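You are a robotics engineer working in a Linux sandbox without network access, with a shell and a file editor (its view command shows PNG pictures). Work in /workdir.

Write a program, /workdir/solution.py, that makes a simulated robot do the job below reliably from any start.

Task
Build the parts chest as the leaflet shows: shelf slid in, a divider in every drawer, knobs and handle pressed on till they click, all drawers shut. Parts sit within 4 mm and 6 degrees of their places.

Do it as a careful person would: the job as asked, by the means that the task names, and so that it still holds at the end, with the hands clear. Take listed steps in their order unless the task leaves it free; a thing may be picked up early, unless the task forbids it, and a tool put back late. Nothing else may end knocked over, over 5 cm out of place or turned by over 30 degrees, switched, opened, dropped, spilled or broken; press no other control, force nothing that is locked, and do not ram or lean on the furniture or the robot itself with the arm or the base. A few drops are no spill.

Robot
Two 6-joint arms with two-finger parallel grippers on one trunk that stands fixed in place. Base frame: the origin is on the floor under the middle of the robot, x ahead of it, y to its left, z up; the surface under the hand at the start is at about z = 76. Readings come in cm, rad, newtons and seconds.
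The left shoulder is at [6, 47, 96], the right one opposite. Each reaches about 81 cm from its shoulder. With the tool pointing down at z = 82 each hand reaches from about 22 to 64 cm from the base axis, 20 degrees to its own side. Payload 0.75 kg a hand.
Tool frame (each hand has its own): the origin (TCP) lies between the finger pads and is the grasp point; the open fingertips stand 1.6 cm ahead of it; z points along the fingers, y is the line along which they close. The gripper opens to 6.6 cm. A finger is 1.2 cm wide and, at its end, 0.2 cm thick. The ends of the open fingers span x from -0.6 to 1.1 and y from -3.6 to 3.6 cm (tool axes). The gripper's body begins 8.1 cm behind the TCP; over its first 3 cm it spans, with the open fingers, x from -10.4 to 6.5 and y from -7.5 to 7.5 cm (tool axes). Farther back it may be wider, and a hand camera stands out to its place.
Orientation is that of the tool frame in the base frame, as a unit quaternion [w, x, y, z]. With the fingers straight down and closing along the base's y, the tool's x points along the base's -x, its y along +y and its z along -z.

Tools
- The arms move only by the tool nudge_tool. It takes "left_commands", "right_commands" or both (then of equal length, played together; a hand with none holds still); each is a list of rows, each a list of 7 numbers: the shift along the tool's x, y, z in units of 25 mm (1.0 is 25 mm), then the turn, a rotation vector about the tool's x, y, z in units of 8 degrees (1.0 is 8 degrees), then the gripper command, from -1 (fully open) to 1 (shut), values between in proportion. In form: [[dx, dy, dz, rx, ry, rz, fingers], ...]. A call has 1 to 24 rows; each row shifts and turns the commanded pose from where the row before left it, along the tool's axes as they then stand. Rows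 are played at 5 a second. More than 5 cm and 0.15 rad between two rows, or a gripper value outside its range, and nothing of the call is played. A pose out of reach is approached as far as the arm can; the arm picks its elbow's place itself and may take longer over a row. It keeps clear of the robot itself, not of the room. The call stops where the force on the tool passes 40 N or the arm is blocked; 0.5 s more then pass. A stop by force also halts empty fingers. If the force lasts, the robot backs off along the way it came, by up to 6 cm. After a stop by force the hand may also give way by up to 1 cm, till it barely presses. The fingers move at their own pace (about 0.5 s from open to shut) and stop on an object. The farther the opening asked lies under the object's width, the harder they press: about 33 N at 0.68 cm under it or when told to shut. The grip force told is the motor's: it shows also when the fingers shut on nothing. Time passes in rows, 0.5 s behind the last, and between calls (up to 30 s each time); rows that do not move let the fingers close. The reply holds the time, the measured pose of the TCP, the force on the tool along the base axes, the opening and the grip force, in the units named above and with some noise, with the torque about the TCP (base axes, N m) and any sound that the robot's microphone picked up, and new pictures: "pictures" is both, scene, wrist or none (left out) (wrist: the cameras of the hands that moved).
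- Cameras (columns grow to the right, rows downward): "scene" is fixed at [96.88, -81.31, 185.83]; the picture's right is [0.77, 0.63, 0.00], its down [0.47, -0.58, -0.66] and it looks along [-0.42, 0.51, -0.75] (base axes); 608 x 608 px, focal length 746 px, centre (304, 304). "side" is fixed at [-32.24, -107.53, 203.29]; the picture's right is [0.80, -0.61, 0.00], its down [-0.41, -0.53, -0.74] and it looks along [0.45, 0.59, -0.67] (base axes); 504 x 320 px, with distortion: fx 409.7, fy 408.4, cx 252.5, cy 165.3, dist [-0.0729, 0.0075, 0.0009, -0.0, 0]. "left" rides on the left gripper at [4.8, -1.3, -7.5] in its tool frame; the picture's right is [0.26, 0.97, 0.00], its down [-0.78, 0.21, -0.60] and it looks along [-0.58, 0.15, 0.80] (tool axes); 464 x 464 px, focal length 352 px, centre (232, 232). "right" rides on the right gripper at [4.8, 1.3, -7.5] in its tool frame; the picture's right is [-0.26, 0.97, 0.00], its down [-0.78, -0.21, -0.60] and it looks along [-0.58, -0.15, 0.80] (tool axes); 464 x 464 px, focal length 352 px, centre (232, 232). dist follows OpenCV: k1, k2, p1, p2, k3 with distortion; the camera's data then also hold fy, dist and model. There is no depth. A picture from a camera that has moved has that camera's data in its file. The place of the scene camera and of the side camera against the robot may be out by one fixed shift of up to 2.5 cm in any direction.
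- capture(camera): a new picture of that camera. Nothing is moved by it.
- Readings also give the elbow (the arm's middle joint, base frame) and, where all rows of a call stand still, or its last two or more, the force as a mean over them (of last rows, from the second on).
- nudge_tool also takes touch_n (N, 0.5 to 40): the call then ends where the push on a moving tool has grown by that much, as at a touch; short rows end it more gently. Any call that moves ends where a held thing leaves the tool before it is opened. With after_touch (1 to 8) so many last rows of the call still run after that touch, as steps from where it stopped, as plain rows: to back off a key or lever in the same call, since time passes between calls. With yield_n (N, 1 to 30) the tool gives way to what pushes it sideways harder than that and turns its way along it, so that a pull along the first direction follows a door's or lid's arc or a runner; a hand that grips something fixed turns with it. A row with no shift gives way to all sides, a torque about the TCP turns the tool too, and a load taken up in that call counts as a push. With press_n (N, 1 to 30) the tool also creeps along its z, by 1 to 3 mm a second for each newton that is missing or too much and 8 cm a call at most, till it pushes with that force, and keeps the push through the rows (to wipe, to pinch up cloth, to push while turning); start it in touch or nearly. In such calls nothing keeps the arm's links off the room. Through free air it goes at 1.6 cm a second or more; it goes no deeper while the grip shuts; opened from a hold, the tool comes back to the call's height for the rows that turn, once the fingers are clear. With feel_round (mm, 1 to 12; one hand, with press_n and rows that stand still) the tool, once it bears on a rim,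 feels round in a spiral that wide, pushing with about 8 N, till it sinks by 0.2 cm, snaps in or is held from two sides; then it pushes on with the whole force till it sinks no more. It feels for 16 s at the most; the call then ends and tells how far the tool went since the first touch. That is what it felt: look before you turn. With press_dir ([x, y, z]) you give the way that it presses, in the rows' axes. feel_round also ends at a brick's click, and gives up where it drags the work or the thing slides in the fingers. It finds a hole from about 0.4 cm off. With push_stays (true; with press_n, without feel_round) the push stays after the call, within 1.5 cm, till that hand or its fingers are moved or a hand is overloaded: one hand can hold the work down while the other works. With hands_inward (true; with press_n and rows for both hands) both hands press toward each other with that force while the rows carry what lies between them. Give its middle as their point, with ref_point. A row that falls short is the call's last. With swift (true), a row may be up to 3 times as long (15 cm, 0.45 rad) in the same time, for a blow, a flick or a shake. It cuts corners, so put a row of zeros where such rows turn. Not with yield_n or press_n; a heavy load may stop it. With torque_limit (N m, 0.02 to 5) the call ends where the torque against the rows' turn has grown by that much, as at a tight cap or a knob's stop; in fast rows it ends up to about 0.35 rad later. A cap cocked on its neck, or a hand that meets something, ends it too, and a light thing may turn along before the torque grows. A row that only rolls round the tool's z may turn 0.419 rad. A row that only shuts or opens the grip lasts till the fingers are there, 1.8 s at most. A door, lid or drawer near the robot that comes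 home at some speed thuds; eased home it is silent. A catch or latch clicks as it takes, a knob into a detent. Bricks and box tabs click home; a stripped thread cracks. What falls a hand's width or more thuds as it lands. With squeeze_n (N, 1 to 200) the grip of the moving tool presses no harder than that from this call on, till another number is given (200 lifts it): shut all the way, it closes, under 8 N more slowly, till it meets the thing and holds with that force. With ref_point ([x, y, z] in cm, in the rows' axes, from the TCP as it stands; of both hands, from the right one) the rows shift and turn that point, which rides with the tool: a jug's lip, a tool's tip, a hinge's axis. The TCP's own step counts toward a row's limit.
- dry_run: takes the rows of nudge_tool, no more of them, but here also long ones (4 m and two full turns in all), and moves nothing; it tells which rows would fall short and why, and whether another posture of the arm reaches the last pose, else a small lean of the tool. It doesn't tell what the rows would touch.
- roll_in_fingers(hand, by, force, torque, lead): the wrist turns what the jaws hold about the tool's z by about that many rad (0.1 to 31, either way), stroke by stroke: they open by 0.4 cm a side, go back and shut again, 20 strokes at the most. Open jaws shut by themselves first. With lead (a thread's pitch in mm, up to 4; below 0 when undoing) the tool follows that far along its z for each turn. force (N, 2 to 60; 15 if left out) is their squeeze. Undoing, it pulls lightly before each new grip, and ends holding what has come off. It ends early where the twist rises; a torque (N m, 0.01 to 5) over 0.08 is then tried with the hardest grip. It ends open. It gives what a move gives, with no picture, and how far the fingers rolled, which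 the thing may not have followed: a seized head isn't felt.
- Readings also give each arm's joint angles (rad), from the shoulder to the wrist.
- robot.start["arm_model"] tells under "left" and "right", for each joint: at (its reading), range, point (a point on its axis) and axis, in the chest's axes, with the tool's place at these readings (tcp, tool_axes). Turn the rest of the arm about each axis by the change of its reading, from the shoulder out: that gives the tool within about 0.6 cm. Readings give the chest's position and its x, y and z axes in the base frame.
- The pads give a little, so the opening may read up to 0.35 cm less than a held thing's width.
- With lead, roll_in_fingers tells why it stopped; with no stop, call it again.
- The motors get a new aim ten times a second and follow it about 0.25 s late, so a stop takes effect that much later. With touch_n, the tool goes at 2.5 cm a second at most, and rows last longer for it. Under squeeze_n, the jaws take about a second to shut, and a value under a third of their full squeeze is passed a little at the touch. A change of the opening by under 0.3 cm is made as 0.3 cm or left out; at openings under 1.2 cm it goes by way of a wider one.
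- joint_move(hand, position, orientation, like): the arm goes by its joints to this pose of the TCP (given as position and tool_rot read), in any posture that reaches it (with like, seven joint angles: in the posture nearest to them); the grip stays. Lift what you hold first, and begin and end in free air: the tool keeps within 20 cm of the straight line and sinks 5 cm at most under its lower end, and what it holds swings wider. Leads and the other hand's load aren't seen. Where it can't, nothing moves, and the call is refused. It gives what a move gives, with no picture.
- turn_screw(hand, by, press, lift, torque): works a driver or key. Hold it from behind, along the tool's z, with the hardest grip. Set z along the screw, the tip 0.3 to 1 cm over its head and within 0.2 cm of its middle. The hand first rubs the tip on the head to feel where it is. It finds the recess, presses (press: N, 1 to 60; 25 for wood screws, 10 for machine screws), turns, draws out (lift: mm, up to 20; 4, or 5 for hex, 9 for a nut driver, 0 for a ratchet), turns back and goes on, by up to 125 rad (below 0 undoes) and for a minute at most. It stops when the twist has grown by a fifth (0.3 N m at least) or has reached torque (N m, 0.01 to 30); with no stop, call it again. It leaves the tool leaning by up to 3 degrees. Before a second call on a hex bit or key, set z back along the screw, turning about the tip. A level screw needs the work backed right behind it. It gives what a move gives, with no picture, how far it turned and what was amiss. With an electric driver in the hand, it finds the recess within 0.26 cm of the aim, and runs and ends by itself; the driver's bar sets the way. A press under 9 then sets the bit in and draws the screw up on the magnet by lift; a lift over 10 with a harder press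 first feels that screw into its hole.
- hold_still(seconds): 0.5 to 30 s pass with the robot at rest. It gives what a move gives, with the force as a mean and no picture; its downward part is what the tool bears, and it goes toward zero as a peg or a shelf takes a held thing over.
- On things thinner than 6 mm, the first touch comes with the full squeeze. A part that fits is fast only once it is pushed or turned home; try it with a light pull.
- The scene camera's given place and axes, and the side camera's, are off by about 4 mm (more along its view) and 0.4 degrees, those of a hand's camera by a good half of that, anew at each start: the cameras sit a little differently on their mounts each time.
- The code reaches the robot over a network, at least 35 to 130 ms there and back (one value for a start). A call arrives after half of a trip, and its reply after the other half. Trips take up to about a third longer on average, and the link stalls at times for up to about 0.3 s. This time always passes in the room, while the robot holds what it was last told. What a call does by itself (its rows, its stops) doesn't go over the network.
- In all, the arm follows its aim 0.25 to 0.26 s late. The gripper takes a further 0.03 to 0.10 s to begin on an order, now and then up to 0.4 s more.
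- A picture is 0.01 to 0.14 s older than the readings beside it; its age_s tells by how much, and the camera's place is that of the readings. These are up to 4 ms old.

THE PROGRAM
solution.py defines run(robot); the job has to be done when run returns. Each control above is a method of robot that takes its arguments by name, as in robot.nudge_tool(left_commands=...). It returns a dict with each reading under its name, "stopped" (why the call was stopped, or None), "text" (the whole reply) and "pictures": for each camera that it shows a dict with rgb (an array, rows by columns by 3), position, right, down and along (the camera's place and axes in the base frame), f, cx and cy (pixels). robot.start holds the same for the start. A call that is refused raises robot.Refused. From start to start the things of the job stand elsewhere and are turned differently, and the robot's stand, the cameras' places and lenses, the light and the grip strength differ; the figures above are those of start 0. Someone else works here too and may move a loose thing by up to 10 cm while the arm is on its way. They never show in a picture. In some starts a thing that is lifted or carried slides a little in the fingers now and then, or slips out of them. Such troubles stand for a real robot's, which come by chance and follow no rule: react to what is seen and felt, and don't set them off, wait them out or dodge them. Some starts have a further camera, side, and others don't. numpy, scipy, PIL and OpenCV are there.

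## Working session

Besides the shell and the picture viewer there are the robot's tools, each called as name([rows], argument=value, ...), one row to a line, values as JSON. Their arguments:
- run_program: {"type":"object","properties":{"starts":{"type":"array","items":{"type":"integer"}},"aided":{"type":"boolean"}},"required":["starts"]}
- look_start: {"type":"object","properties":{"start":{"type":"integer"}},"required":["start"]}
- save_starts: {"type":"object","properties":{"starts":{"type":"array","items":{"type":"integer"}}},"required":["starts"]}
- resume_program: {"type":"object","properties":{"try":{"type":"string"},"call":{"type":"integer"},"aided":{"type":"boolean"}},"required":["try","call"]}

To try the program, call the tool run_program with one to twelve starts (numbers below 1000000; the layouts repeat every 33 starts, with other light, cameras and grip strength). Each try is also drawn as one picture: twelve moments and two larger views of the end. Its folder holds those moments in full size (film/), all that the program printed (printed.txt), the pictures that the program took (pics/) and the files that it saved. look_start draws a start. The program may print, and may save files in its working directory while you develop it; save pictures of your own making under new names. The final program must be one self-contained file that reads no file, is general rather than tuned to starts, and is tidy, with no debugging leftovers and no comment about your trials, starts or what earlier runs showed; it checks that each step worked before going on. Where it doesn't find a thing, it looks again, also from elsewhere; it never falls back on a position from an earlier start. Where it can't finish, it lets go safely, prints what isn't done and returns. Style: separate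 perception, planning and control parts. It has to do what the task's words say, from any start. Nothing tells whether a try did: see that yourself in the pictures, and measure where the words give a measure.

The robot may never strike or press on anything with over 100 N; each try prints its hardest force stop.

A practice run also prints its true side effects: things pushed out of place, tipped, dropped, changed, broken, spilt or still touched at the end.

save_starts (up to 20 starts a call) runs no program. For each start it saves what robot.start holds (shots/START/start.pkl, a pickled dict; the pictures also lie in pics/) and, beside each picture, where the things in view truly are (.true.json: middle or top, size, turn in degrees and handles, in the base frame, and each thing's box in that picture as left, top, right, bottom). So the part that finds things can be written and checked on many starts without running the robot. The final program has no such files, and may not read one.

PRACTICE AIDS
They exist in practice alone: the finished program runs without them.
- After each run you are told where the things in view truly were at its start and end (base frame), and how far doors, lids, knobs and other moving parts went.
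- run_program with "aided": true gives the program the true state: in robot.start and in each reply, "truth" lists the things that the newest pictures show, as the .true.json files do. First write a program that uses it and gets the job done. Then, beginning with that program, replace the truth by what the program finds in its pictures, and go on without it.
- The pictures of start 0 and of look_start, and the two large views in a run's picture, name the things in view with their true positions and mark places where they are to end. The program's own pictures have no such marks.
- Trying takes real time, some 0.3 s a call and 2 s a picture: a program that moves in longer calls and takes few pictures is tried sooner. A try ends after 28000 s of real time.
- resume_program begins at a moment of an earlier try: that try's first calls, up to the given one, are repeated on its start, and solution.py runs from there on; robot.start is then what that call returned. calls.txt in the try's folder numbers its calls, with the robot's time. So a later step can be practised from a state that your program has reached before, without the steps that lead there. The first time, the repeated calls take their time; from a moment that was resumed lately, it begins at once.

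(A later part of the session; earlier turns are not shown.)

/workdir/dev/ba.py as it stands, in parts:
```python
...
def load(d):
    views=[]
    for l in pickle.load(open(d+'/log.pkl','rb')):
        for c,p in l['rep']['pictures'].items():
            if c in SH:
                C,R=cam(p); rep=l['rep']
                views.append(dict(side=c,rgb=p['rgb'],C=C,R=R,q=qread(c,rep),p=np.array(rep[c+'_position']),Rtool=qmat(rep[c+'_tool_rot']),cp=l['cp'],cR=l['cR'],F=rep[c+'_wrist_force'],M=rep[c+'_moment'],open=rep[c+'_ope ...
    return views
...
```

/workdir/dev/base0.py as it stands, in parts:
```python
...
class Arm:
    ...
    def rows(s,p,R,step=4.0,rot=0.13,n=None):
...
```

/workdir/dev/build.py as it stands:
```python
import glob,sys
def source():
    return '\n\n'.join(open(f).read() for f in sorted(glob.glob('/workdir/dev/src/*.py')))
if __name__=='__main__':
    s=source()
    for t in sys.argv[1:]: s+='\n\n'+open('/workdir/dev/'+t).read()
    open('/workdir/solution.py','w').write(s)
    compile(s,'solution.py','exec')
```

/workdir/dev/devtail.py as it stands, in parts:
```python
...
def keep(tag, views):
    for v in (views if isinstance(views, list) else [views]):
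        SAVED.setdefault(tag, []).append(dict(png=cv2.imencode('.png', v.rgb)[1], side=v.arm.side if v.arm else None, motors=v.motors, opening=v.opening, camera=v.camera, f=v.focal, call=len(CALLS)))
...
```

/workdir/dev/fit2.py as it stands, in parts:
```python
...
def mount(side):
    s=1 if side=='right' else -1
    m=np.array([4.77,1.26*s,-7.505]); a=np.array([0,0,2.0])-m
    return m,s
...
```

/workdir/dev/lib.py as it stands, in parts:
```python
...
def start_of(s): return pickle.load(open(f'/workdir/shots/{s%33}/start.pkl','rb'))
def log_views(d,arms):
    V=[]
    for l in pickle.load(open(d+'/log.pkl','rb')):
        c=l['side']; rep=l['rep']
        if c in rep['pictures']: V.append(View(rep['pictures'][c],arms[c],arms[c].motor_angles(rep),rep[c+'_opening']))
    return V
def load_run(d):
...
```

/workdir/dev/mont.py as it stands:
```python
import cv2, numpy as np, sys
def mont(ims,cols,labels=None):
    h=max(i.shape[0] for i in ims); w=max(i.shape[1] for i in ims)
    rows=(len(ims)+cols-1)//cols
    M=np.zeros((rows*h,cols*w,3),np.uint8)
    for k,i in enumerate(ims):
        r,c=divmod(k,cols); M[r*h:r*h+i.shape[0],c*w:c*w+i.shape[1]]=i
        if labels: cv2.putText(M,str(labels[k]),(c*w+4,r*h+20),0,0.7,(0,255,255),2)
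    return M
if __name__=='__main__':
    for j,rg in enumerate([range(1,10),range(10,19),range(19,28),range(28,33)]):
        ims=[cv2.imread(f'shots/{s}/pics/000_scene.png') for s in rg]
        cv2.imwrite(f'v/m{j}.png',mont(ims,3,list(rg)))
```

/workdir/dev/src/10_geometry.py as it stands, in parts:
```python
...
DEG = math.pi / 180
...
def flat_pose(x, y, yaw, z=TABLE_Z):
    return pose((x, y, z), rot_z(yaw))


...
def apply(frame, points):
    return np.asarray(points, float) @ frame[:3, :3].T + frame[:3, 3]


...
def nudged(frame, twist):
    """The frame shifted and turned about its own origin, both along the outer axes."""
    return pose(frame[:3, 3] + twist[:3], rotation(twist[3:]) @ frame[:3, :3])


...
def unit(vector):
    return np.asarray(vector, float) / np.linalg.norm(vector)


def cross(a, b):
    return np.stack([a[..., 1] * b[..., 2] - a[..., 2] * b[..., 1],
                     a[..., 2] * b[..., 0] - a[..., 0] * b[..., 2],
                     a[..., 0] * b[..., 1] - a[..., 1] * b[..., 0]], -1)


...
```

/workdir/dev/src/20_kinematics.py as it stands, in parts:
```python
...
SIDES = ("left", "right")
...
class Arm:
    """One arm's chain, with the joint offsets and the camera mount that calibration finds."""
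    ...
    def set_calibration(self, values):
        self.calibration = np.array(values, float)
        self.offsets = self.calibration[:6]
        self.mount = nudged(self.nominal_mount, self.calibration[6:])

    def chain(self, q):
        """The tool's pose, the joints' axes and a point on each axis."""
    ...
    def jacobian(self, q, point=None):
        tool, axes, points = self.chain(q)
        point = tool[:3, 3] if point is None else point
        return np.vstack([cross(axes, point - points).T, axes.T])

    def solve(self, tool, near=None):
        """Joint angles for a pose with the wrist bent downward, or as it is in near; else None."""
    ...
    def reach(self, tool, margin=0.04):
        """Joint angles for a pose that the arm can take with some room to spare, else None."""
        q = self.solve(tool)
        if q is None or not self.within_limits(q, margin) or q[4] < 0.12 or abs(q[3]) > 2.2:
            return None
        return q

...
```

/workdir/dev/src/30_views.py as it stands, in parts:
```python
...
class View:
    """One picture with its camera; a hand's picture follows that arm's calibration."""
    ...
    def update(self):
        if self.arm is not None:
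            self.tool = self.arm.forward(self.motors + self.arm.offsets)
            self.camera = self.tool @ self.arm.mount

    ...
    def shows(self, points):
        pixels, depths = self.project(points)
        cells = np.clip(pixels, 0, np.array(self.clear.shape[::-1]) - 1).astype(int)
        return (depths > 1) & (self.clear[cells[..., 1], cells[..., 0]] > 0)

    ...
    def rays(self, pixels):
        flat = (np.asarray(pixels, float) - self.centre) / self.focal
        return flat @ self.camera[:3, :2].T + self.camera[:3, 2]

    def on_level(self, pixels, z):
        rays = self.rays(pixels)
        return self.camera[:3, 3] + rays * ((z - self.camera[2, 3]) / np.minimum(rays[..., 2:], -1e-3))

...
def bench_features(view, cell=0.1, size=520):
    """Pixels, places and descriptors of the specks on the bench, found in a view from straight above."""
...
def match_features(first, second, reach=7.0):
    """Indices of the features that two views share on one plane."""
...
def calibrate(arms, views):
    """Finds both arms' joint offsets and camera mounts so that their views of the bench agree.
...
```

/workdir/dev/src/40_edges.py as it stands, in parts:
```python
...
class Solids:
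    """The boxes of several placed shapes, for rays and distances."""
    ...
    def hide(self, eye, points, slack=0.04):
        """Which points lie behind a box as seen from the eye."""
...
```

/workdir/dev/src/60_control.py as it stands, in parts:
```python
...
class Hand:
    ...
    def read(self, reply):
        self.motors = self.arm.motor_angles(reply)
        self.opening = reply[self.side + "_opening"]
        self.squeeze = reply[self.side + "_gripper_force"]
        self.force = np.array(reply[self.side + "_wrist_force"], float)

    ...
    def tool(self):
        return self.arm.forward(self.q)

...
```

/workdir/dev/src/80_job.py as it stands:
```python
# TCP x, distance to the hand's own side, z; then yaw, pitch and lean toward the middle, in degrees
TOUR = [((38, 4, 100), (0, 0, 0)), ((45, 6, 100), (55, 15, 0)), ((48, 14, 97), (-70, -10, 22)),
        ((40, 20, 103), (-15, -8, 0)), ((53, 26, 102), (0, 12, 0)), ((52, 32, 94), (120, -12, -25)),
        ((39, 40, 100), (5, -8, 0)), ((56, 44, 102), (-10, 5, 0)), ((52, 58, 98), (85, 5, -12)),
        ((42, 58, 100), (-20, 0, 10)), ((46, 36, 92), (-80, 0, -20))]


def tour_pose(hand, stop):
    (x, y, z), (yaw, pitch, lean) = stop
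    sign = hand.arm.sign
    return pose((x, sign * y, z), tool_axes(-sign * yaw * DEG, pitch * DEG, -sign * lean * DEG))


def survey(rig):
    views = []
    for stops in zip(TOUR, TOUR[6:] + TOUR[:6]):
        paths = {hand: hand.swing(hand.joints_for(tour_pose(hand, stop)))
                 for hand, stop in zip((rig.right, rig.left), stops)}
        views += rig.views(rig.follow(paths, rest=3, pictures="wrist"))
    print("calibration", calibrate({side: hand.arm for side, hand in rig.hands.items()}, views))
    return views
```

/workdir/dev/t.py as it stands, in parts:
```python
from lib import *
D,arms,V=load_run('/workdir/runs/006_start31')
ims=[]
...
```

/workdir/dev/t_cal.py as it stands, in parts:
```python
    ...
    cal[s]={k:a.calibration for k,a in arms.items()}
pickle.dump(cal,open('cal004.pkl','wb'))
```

View /workdir/v/a.png

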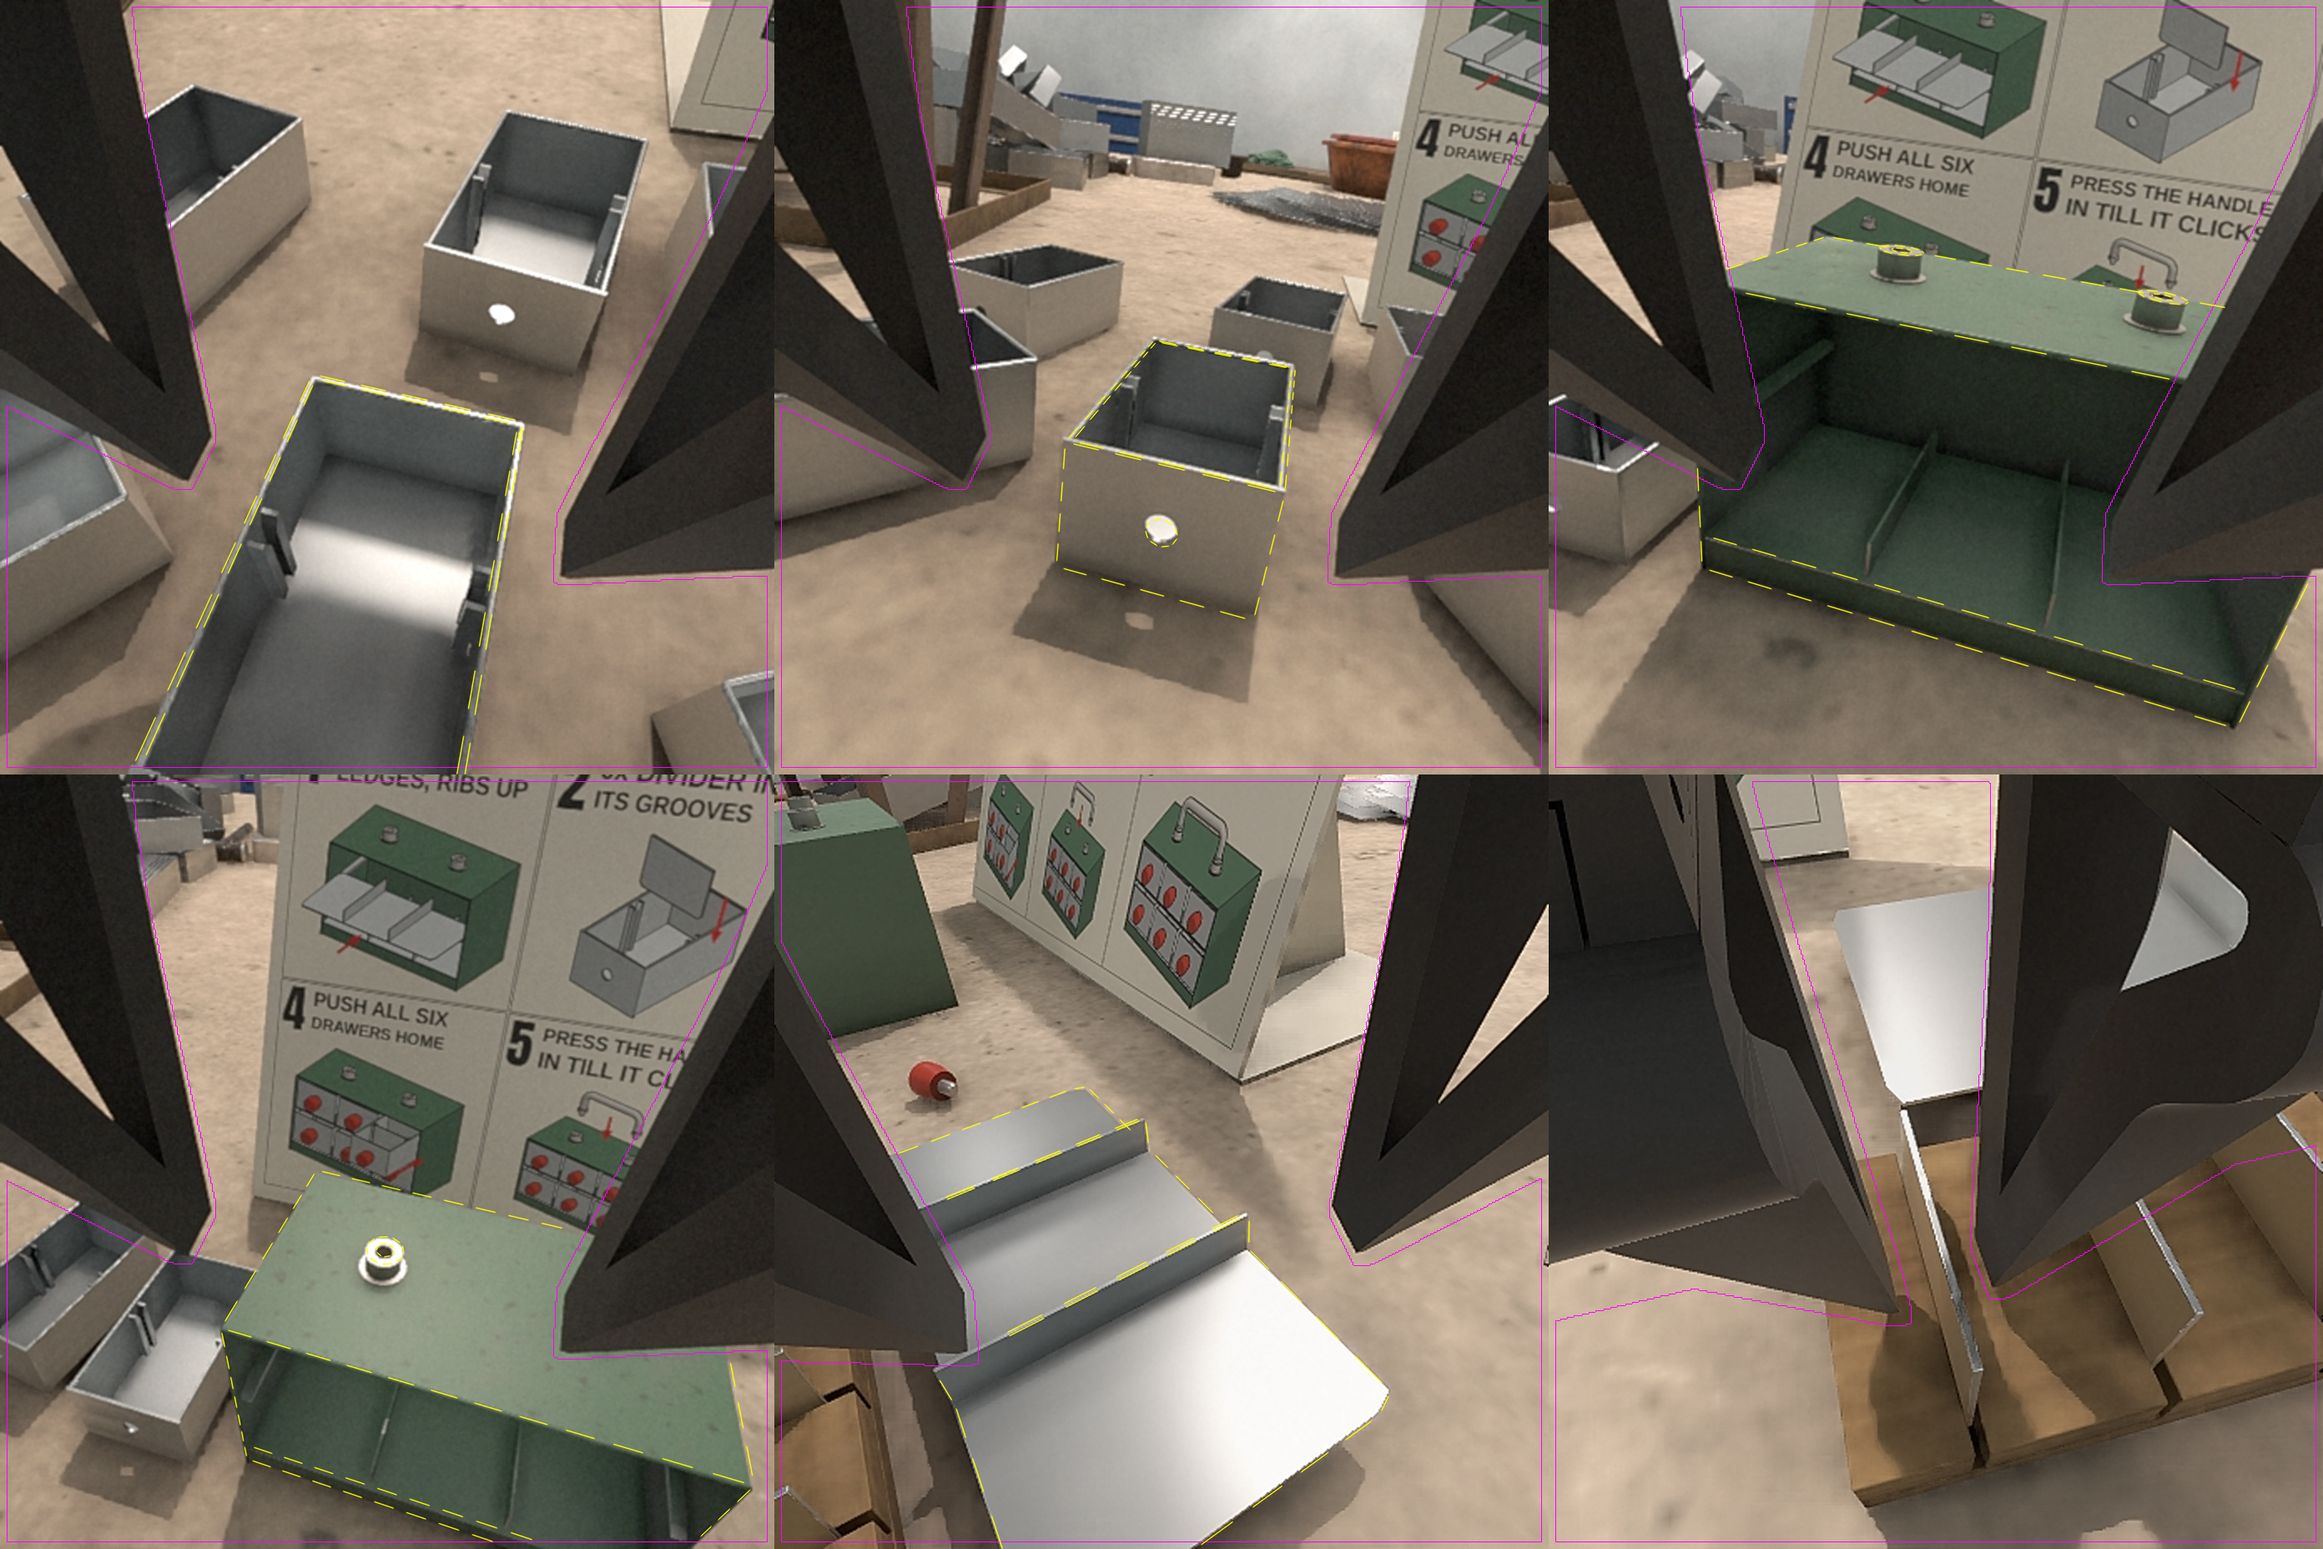

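```bash
cd /workdir/dev; cat > t_cal2.py <<'E'
from lib import *
import lib
def links_of(views):
    features = [bench_features(view) for view in views]; links=[]
    for i, j in itertools.combinations(range(len(views)), 2):
        pairs = match_features(features[i], features[j])
        if pairs is not None: links.append((i, j, features[i][0][pairs[:, 0]], features[j][0][pairs[:, 1]]))
    return links
# extra: table z, tilt x, tilt y, focal L, focal R, shoulder dz/dx/dy of left
def cal2(arms,views,links,extra,steps=6):
    spread = np.r_[np.tile(np.r_[np.array([1.5, 0.6, 0.8, 3, 3, 4]) * DEG, [0.25] * 3, [0.2 * DEG] * 3], 2),np.maximum(extra,1e-7)]
    values = np.r_[np.concatenate([arms[side].calibration for side in SIDES]),np.zeros(len(extra))]
    f0=[v.focal for v in views]
    def pts(view,pix):
        eye=view.camera[:3,3]; r=view.rays(pix); n=np.array([-values[25],-values[26],1]); d=76+values[24]-50*values[25]
        P=eye+r*((d-eye@n)/(r@n))[:,None]; rays=P-eye
        tw=np.zeros((6,12)); tw[:,:6]=view.arm.jacobian(view.motors+view.arm.offsets,eye); tw[:3,6:9]=tw[3:,9:]=view.tool[:3,:3]
        mv=np.zeros((len(P),len(values),3)); k=SIDES.index(view.arm.side)
        mv[:,12*k:12*k+12]=tw[:3].T+cross(tw[3:].T[None],rays[:,None])
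        mv[:,24,2]=-1; mv[:,25,2]=-(P[:,0]-50); mv[:,26,2]=-P[:,1]
        mv[:,27+k]=np.outer(rays@view.camera[:3,2],view.camera[:3,2])
        sl=mv[...,:2]-mv[...,2:]*(rays[:,:2]/rays[:,2:])[:,None]
        return P[:,:2],sl.transpose(0,2,1),np.sum(rays**2,1)/-rays[:,2]
    for step in range(steps):
        normal,pull,gaps=np.diag(spread**-2.),-values/spread**2,[]
        for i,j,a,b in links:
            p,s,f=pts(views[i],a); q,t,g=pts(views[j],b); miss=p-q; gap=np.linalg.norm(miss,axis=1); noise=.001*(f+g)
            w=np.repeat(1/(noise**2+gap**2)/(1+len(gap)/25),2); rows=(s-t).reshape(-1,len(values))
            normal+=rows.T@(rows*w[:,None]); pull-=rows.T@(w*miss.ravel()); gaps.append(gap)
        values=values+np.linalg.solve(normal,pull)
        for k,s in enumerate(SIDES): arms[s].set_calibration(values[12*k:12*k+12])
        for v,f in zip(views,f0): v.focal=f*(1+values[27+SIDES.index(v.arm.side)]); v.update()
    sd=np.sqrt(np.diag(np.linalg.inv(normal)))
    U=np.r_[np.tile(np.r_[[1/DEG]*6,[10]*3,[1/DEG]*3],2),10,1/DEG,1/DEG,100,100]
    print('gap',np.median(np.concatenate(gaps)).round(4),'\n L',(values*U)[:12],'\n R',(values*U)[12:24],'\n extra',(values*U)[24:],'sd',(sd*U)[24:],'sdL',(sd*U)[:12])
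    for v,f in zip(views,f0): v.focal=f
    return values
if __name__=='__main__':
    D,arms,V=load_run('/workdir/runs/006_start31')
    views=[v for t in V for v in V[t] if v.camera[2,2]<-.55]
    L=links_of(views); print(len(views),len(L))
    for ex in ([0]*5,[.5,.01,.01,0,0],[.5,.01,.01,.01,.01]):
        cal2(arms,views,L,ex)
    cals=pickle.load(open('cal004.pkl','rb'))
    for s in (31,4):
        arms={k:Arm(k,start_of(s)) for k in SIDES}; views=log_views(f'/workdir/runs/004_start{s}',arms)[::2]
        calibrate(arms,views); L=links_of(views); print(s,len(L))
        for ex in ([0]*5,[.5,.01,.01,.01,.01]): cal2(arms,views,L,ex)
E
time python3 t_cal2.py
```

```text
51 215
gap 0.0817 
 L [-1.42 -0.05  0.13  3.2   2.14 -0.06 -0.62 -2.28 -2.94 -0.16 -0.04  0.01] 
 R [-1.33  0.1  -0.14  2.1   4.85 -1.62 -1.27 -0.99  0.49 -0.08 -0.18 -0.  ] 
 extra [-0.  0.  0. -0.  0.] sd [0. 0. 0. 0. 0.] sdL [0.02 0.04 0.05 0.01 0.04 0.2  0.15 0.24 0.23 0.03 0.03 0.2 ]
gap 0.0784 
 L [-1.48  0.19  0.18  3.23  1.89 -0.09 -0.86 -2.41 -2.36 -0.17  0.03  0.01] 
 R [-1.36  0.37 -0.07  2.1   4.7  -1.61 -1.56 -1.02  0.44 -0.1  -0.1  -0.  ] 
 extra [-2.86 -0.16 -0.04 -0.    0.  ] sd [0.28 0.03 0.01 0.   0.  ] sdL [0.02 0.05 0.05 0.01 0.05 0.2  0.16 0.24 0.24 0.03 0.03 0.2 ]
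gap 0.0755 
 L [-1.52  0.25  0.19  3.24  1.85 -0.1  -1.04 -2.38 -2.28 -0.17  0.06  0.01] 
 R [-1.35  0.49 -0.16  2.09  4.75 -1.61 -0.47 -0.8  -0.96 -0.1  -0.14 -0.  ] 
 extra [-3.33 -0.24 -0.06 -0.01  0.58] sd [0.29 0.03 0.01 0.13 0.06] sdL [0.02 0.05 0.05 0.01 0.05 0.2  0.34 0.24 0.38 0.03 0.03 0.2 ]
31 207
gap 0.0856 
 L [-1.64  0.1  -0.05  3.29  2.04 -0.07 -0.51 -2.26 -3.51 -0.17 -0.01  0.01] 
 R [-1.49 -0.03  0.24  2.17  4.67 -1.62 -1.55 -0.7  -0.16 -0.03 -0.14 -0.  ] 
 extra [-0. -0.  0.  0. -0.] sd [0. 0. 0. 0. 0.] sdL [0.01 0.03 0.03 0.01 0.02 0.2  0.12 0.2  0.14 0.02 0.02 0.2 ]
gap 0.0808 
 L [-1.63  0.39 -0.03  3.24  1.93 -0.05 -0.32 -2.47 -4.1  -0.19  0.02  0.01] 
 R [-1.43  0.28  0.2   2.21  4.6  -1.61 -2.01 -0.8   0.05 -0.04 -0.09 -0.  ] 
 extra [-2.21 -0.27 -0.    0.14 -0.11] sd [0.25 0.03 0.01 0.11 0.1 ] sdL [0.01 0.04 0.03 0.01 0.03 0.2  0.24 0.21 0.32 0.02 0.02 0.2 ]
4 196
gap 0.0579 
 L [ 0.06  0.62 -0.46  2.67  2.71 -0.21 -1.13 -1.29  0.78 -0.06  0.11  0.01] 
 R [ 0.46  0.03 -0.21  1.17 -1.47  5.25  0.4   1.34  0.65 -0.13 -0.1   0.01] 
 extra [-0. -0. -0.  0.  0.] sd [0. 0. 0. 0. 0.] sdL [0.02 0.03 0.04 0.02 0.02 0.2  0.13 0.22 0.14 0.03 0.02 0.2 ]
gap 0.051 
 L [ 0.06  0.84 -0.26  2.53  2.35 -0.16 -1.32 -1.47  1.58 -0.08  0.16  0.01] 
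 R [ 0.46  0.45 -0.33  1.17 -1.45  5.27  0.09  1.35 -0.02 -0.13 -0.04  0.01] 
 extra [-3.09 -0.3  -0.24  0.02  0.06] sd [0.26 0.03 0.01 0.13 0.1 ] sdL [0.02 0.04 0.04 0.02 0.03 0.2  0.26 0.22 0.32 0.02 0.02 0.2 ]
real	0m19.881s
user	0m17.521s
sys	0m2.352s
```

```bash
cd /workdir/dev; cat > t_cal3.py <<'E'
from lib import *
from t_cal2 import links_of
def system(views,links):
    N=len(views); T=np.zeros((N,6)); cams=[v.camera.copy() for v in views]
    for it in range(5):
        H=np.zeros((6*N,6*N)); g=np.zeros(6*N); gaps=[]
        for i,j,a,b in links:
            R=[];P=[];far=0
            for k,pix in ((i,a),(j,b)):
                v=views[k]; eye=v.camera[:3,3]; p=v.on_level(pix,76); rays=p-eye; tw=np.eye(6)
                mv=tw[:3].T+cross(tw[3:].T[None],rays[:,None]); sl=mv[...,:2]-mv[...,2:]*(rays[:,:2]/rays[:,2:])[:,None]
                R.append(sl.transpose(0,2,1)); P.append(p[:,:2]); far=far+np.sum(rays**2,1)/-rays[:,2]
            miss=P[0]-P[1]; gap=np.linalg.norm(miss,axis=1); w=np.repeat(1/((.0004*far)**2+gap**2)/(1+len(gap)/50),2)
            rows=np.concatenate([R[0],-R[1]],2).reshape(-1,12); ix=np.r_[6*i:6*i+6,6*j:6*j+6]
            H[np.ix_(ix,ix)]+=rows.T@(rows*w[:,None]); g[ix]-=rows.T@(w*miss.ravel()); gaps.append(gap)
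        pr=np.tile([.3**-2]*3+[.01**-2]*3,N)
        T=T+np.linalg.solve(H+np.diag(pr),g-pr*T.ravel()).reshape(N,6)
        for v,c,t in zip(views,cams,T): v.camera=nudged(c,t)
    print('free gap',np.median(np.concatenate(gaps)).round(4),'rms pose',T.std(0)*np.r_[10,10,10,57,57,57])
    for v,c in zip(views,cams): v.camera=c
    return H,T.ravel()
def torque(v):
    q=v.motors; tool,ax,pt=v.arm.chain(q); M=[(.8,(pt[1]+pt[2])/2,1),(.75,pt[2]*.45+pt[3]*.55,2),(.9,apply(tool,(-.8,0,-12)),5)]
    return np.array([sum(np.dot(np.cross(c-pt[j],-Z*m*9.81),ax[j])/100 for m,c,last in M if last>=j) for j in range(6)])
def columns(views,kind):
    cols=[];sd=[]
    for s in SIDES:
        def add(f,sig): cols.append(np.concatenate([f(v) if v.arm.side==s else np.zeros(6) for v in views])); sd.append(sig)
        J=lambda v:v.arm.jacobian(v.motors+v.arm.offsets,v.camera[:3,3])
        for j in range(6):
            if kind=='base':
                add(lambda v:J(v)[:,j],.05); add(lambda v:np.kron(np.eye(2),v.tool[:3,:3])[:,j],.25 if j<3 else .005)
            if kind=='gain': add(lambda v:J(v)[:,j]*v.motors[j],.01)
            if kind=='sin':
                add(lambda v:J(v)[:,j]*np.sin(v.motors[j]),.01); add(lambda v:J(v)[:,j]*np.cos(v.motors[j]),.01)
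            if kind=='flex': add(lambda v:J(v)[:,j]*torque(v)[j],.01)
            if kind=='play': add(lambda v:J(v)[:,j]*np.tanh(torque(v)[j]/.05),.01)
            if kind=='dir': add(lambda v:J(v)[:,j]*v.dirn[j],.01)
            if kind=='mount': add(lambda v:np.eye(6)[j] if j<3 else np.r_[np.cross(np.eye(3)[j-3],v.camera[:3,3]-v.arm.shoulder),np.eye(3)[j-3]],.5 if j<3 else .01)
            if kind=='links' and j>0:
                def f(v,j=j):
                    tool,ax,pt=v.arm.chain(v.motors)
                    return np.r_[[None,unit(pt[2]-pt[1]),ax[3],ax[1],ax[4],np.cross(ax[1],ax[3])][j],0,0,0]
                add(f,.2)
    return cols,sd
def test(views,H,T,kinds,show=False):
    C=[];S=[]
    for k in kinds: c,s=columns(views,k); C+=c; S+=s
    C=np.array(C).T; S=np.array(S); x=np.linalg.solve(C.T@H@C+np.diag(S**-2.),C.T@H@T); r=T-C@x
    print(kinds,'cost',int(r@H@r),(x[24:]*1e3).round(1) if show else '')
for s in (31,4,0):
    arms={k:Arm(k,start_of(s)) for k in SIDES}; views=log_views(f'/workdir/runs/004_start{s}',arms)
    last={}
    for v in views: v.dirn=np.sign(v.motors-last.get(v.arm.side,v.motors)); last[v.arm.side]=v.motors
    views=[v for k in SIDES for v in [u for u in views if u.arm.side==k][::1]]
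    calibrate(arms,views[::3]); [v.update() for v in views]; L=links_of(views); print(s,len(views),len(L))
    H,T=system(views,L)
    for k in ([],['gain'],['sin'],['flex'],['play'],['dir'],['mount'],['links'],['flex','play'],['flex','play','mount'],['flex','play','gain'],['flex','play','sin','mount','links','dir']): test(views,H,T,['base']+k,len(k)==1 and s==31)
E
time python3 t_cal3.py
```

```text
31 72 849
free gap 0.0262 rms pose [0.56 1.79 0.63 0.16 0.1  0.07]
['base'] cost 47569 
['base', 'gain'] cost 38765 [ 1.2  0.1 -0.5 -0.3  1.   0.5  1.   0.8  0.1 -3.4  0.8 -0.2]
['base', 'sin'] cost 26263 [-1.8  5.6 -0.8 -1.1  0.1  0.8 -0.6 -2.3 -5.7 -2.2  0.7  0.1 -2.4 -7.   0.6  1.9 -4.8  0.2 -2.4  3.5 -7.  -1.8  1.1  1.7]
['base', 'flex'] cost 39007 [  0.   -0.    1.1   0.   -4.9   8.6   0.   -0.1   0.5   2.4  -4.7 -31.8]
['base', 'play'] cost 36901 [ 0.   0.1 -0.   0.1 -0.6  0.5  0.   0.1 -0.   0.3 -1.  -2.1]
['base', 'dir'] cost 46459 [ 0.   0.1 -0.  -0.  -0.1 -0.1  0.  -0.2 -0.1 -0.1  0.1  0.1]
['base', 'mount'] cost 38557 [ 4671.5   -75.3    24.2     5.3    -0.4    -3.8 -4671.5    75.3   129.     -4.3     0.9    -3.8]
['base', 'links'] cost 35827 [ -18.2  -53.8 -126.1  -59.3  -42.3 -141.8  -33.1 -236.5  134.4 -162. ]
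['base', 'flex', 'play'] cost 35778 
['base', 'flex', 'play', 'mount'] cost 29288 
['base', 'flex', 'play', 'gain'] cost 32345 
['base', 'flex', 'play', 'sin', 'mount', 'links', 'dir'] cost 14734 
4 72 860
free gap 0.0328 rms pose [0.9  1.91 0.55 0.11 0.21 0.09]
['base'] cost 25814 
['base', 'gain'] cost 19343 
['base', 'sin'] cost 15560 
['base', 'flex'] cost 18977 
['base', 'play'] cost 22915 
['base', 'dir'] cost 23081 
['base', 'mount'] cost 9956 
['base', 'links'] cost 16277 
['base', 'flex', 'play'] cost 18739 
['base', 'flex', 'play', 'mount'] cost 8940 
['base', 'flex', 'play', 'gain'] cost 16869 
['base', 'flex', 'play', 'sin', 'mount', 'links', 'dir'] cost 5404 
0 72 790
free gap 0.0293 rms pose [0.77 1.21 0.71 0.15 0.2  0.17]
['base'] cost 21547 
['base', 'gain'] cost 14399 
['base', 'sin'] cost 13822 
['base', 'flex'] cost 16889 
['base', 'play'] cost 19850 
['base', 'dir'] cost 20124 
['base', 'mount'] cost 10974 
['base', 'links'] cost 13190 
['base', 'flex', 'play'] cost 16446 
['base', 'flex', 'play', 'mount'] cost 9103 
['base', 'flex', 'play', 'gain'] cost 13141 
['base', 'flex', 'play', 'sin', 'mount', 'links', 'dir'] cost 6217 
real	0m34.814s
user	0m32.810s
sys	0m1.986s
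```

```bash
cd /workdir/dev
python3 - <<'E'
p='/workdir/dev/src/80_job.py'
s=open(p).read()
a=s.index('TOUR = '); b=s.index('def tour_pose')
s=s[:a]+'''TOUR = [((36, 3, 101), (5, 0, 0)), ((44, 8, 101), (55, 5, 0)), ((50, 12, 98), (-70, -10, 22)),
        ((50, 12, 102), (35, 14, 0)), ((36, 16, 102), (10, -14, 0)), ((54, 27, 103), (15, 0, 0)),
        ((52, 32, 94), (120, -12, -25)), ((37, 33, 101), (10, -12, 0)), ((56, 44, 102), (20, -5, 0)),
        ((54, 60, 99), (85, -8, -12)), ((39, 54, 102), (5, -8, 10)), ((48, 38, 94), (-80, -5, -15))]


'''+s[b:]
open(p,'w').write(s)
E
cat > t.py <<'E'
from lib import *
st=start_of(0); arms={k:Arm(k,st) for k in SIDES}
class H: pass
xs,ys=np.arange(85,33,-.25),np.arange(70,-70,-.25); P=np.stack(np.broadcast_arrays(xs[:,None],ys[None],76.),-1)
ims=[]
for cy in (9,-5,-18):
  cnt=np.zeros(P.shape[:2]); sol=Solids([(CASE,flat_pose(57,cy,0))])
  for k in SIDES:
    h=H(); h.arm=arms[k]
    for stop in TOUR:
        T=tour_pose(h,stop); q=arms[k].reach(T,.12)
        if q is None: print('unreachable',k,stop,arms[k].solve(T)); continue
        v=View(st['pictures'][k],arms[k],q,6.6); d=P-v.camera[:3,3]
        cnt+=v.shows(P)&(np.linalg.norm(d[...,:2],axis=-1)<-d[...,2]*1.15)&~sol.hide(v.camera[:3,3],P.reshape(-1,3)).reshape(P.shape[:2])
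  im=np.array([(0,0,0),(0,0,255),(0,160,255),(0,255,255),(0,200,0),(200,100,0)],np.uint8)[np.minimum(cnt,5).astype(int)]
  im[(xs%10==0)]=255; im[:,ys%10==0]=255; ims.append(im)
cv2.imwrite('../v/a.png',mont(ims,2))
E
python3 t.py
```

```text
(no output)
```

View /workdir/v/a.png

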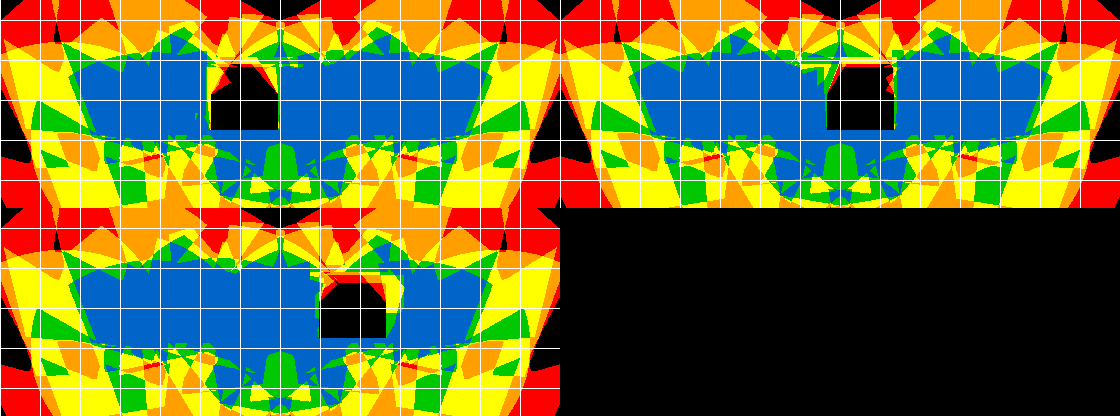

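```bash
cd /workdir/dev; sed -i 's/((36, 16, 102), (10, -14, 0))/((33, 18, 102), (10, -16, 0))/; s/((37, 33, 101), (10, -12, 0))/((33, 33, 102), (10, -18, 0))/; s/((39, 54, 102), (5, -8, 10))/((35, 52, 102), (5, -15, 6))/' src/80_job.py
cat > e3.py <<'E'
def experiment(rig):
    keep('tour', survey(rig))
E
python3 t.py; python3 build.py devtail.py e3.py
```

```text
(no output)
```

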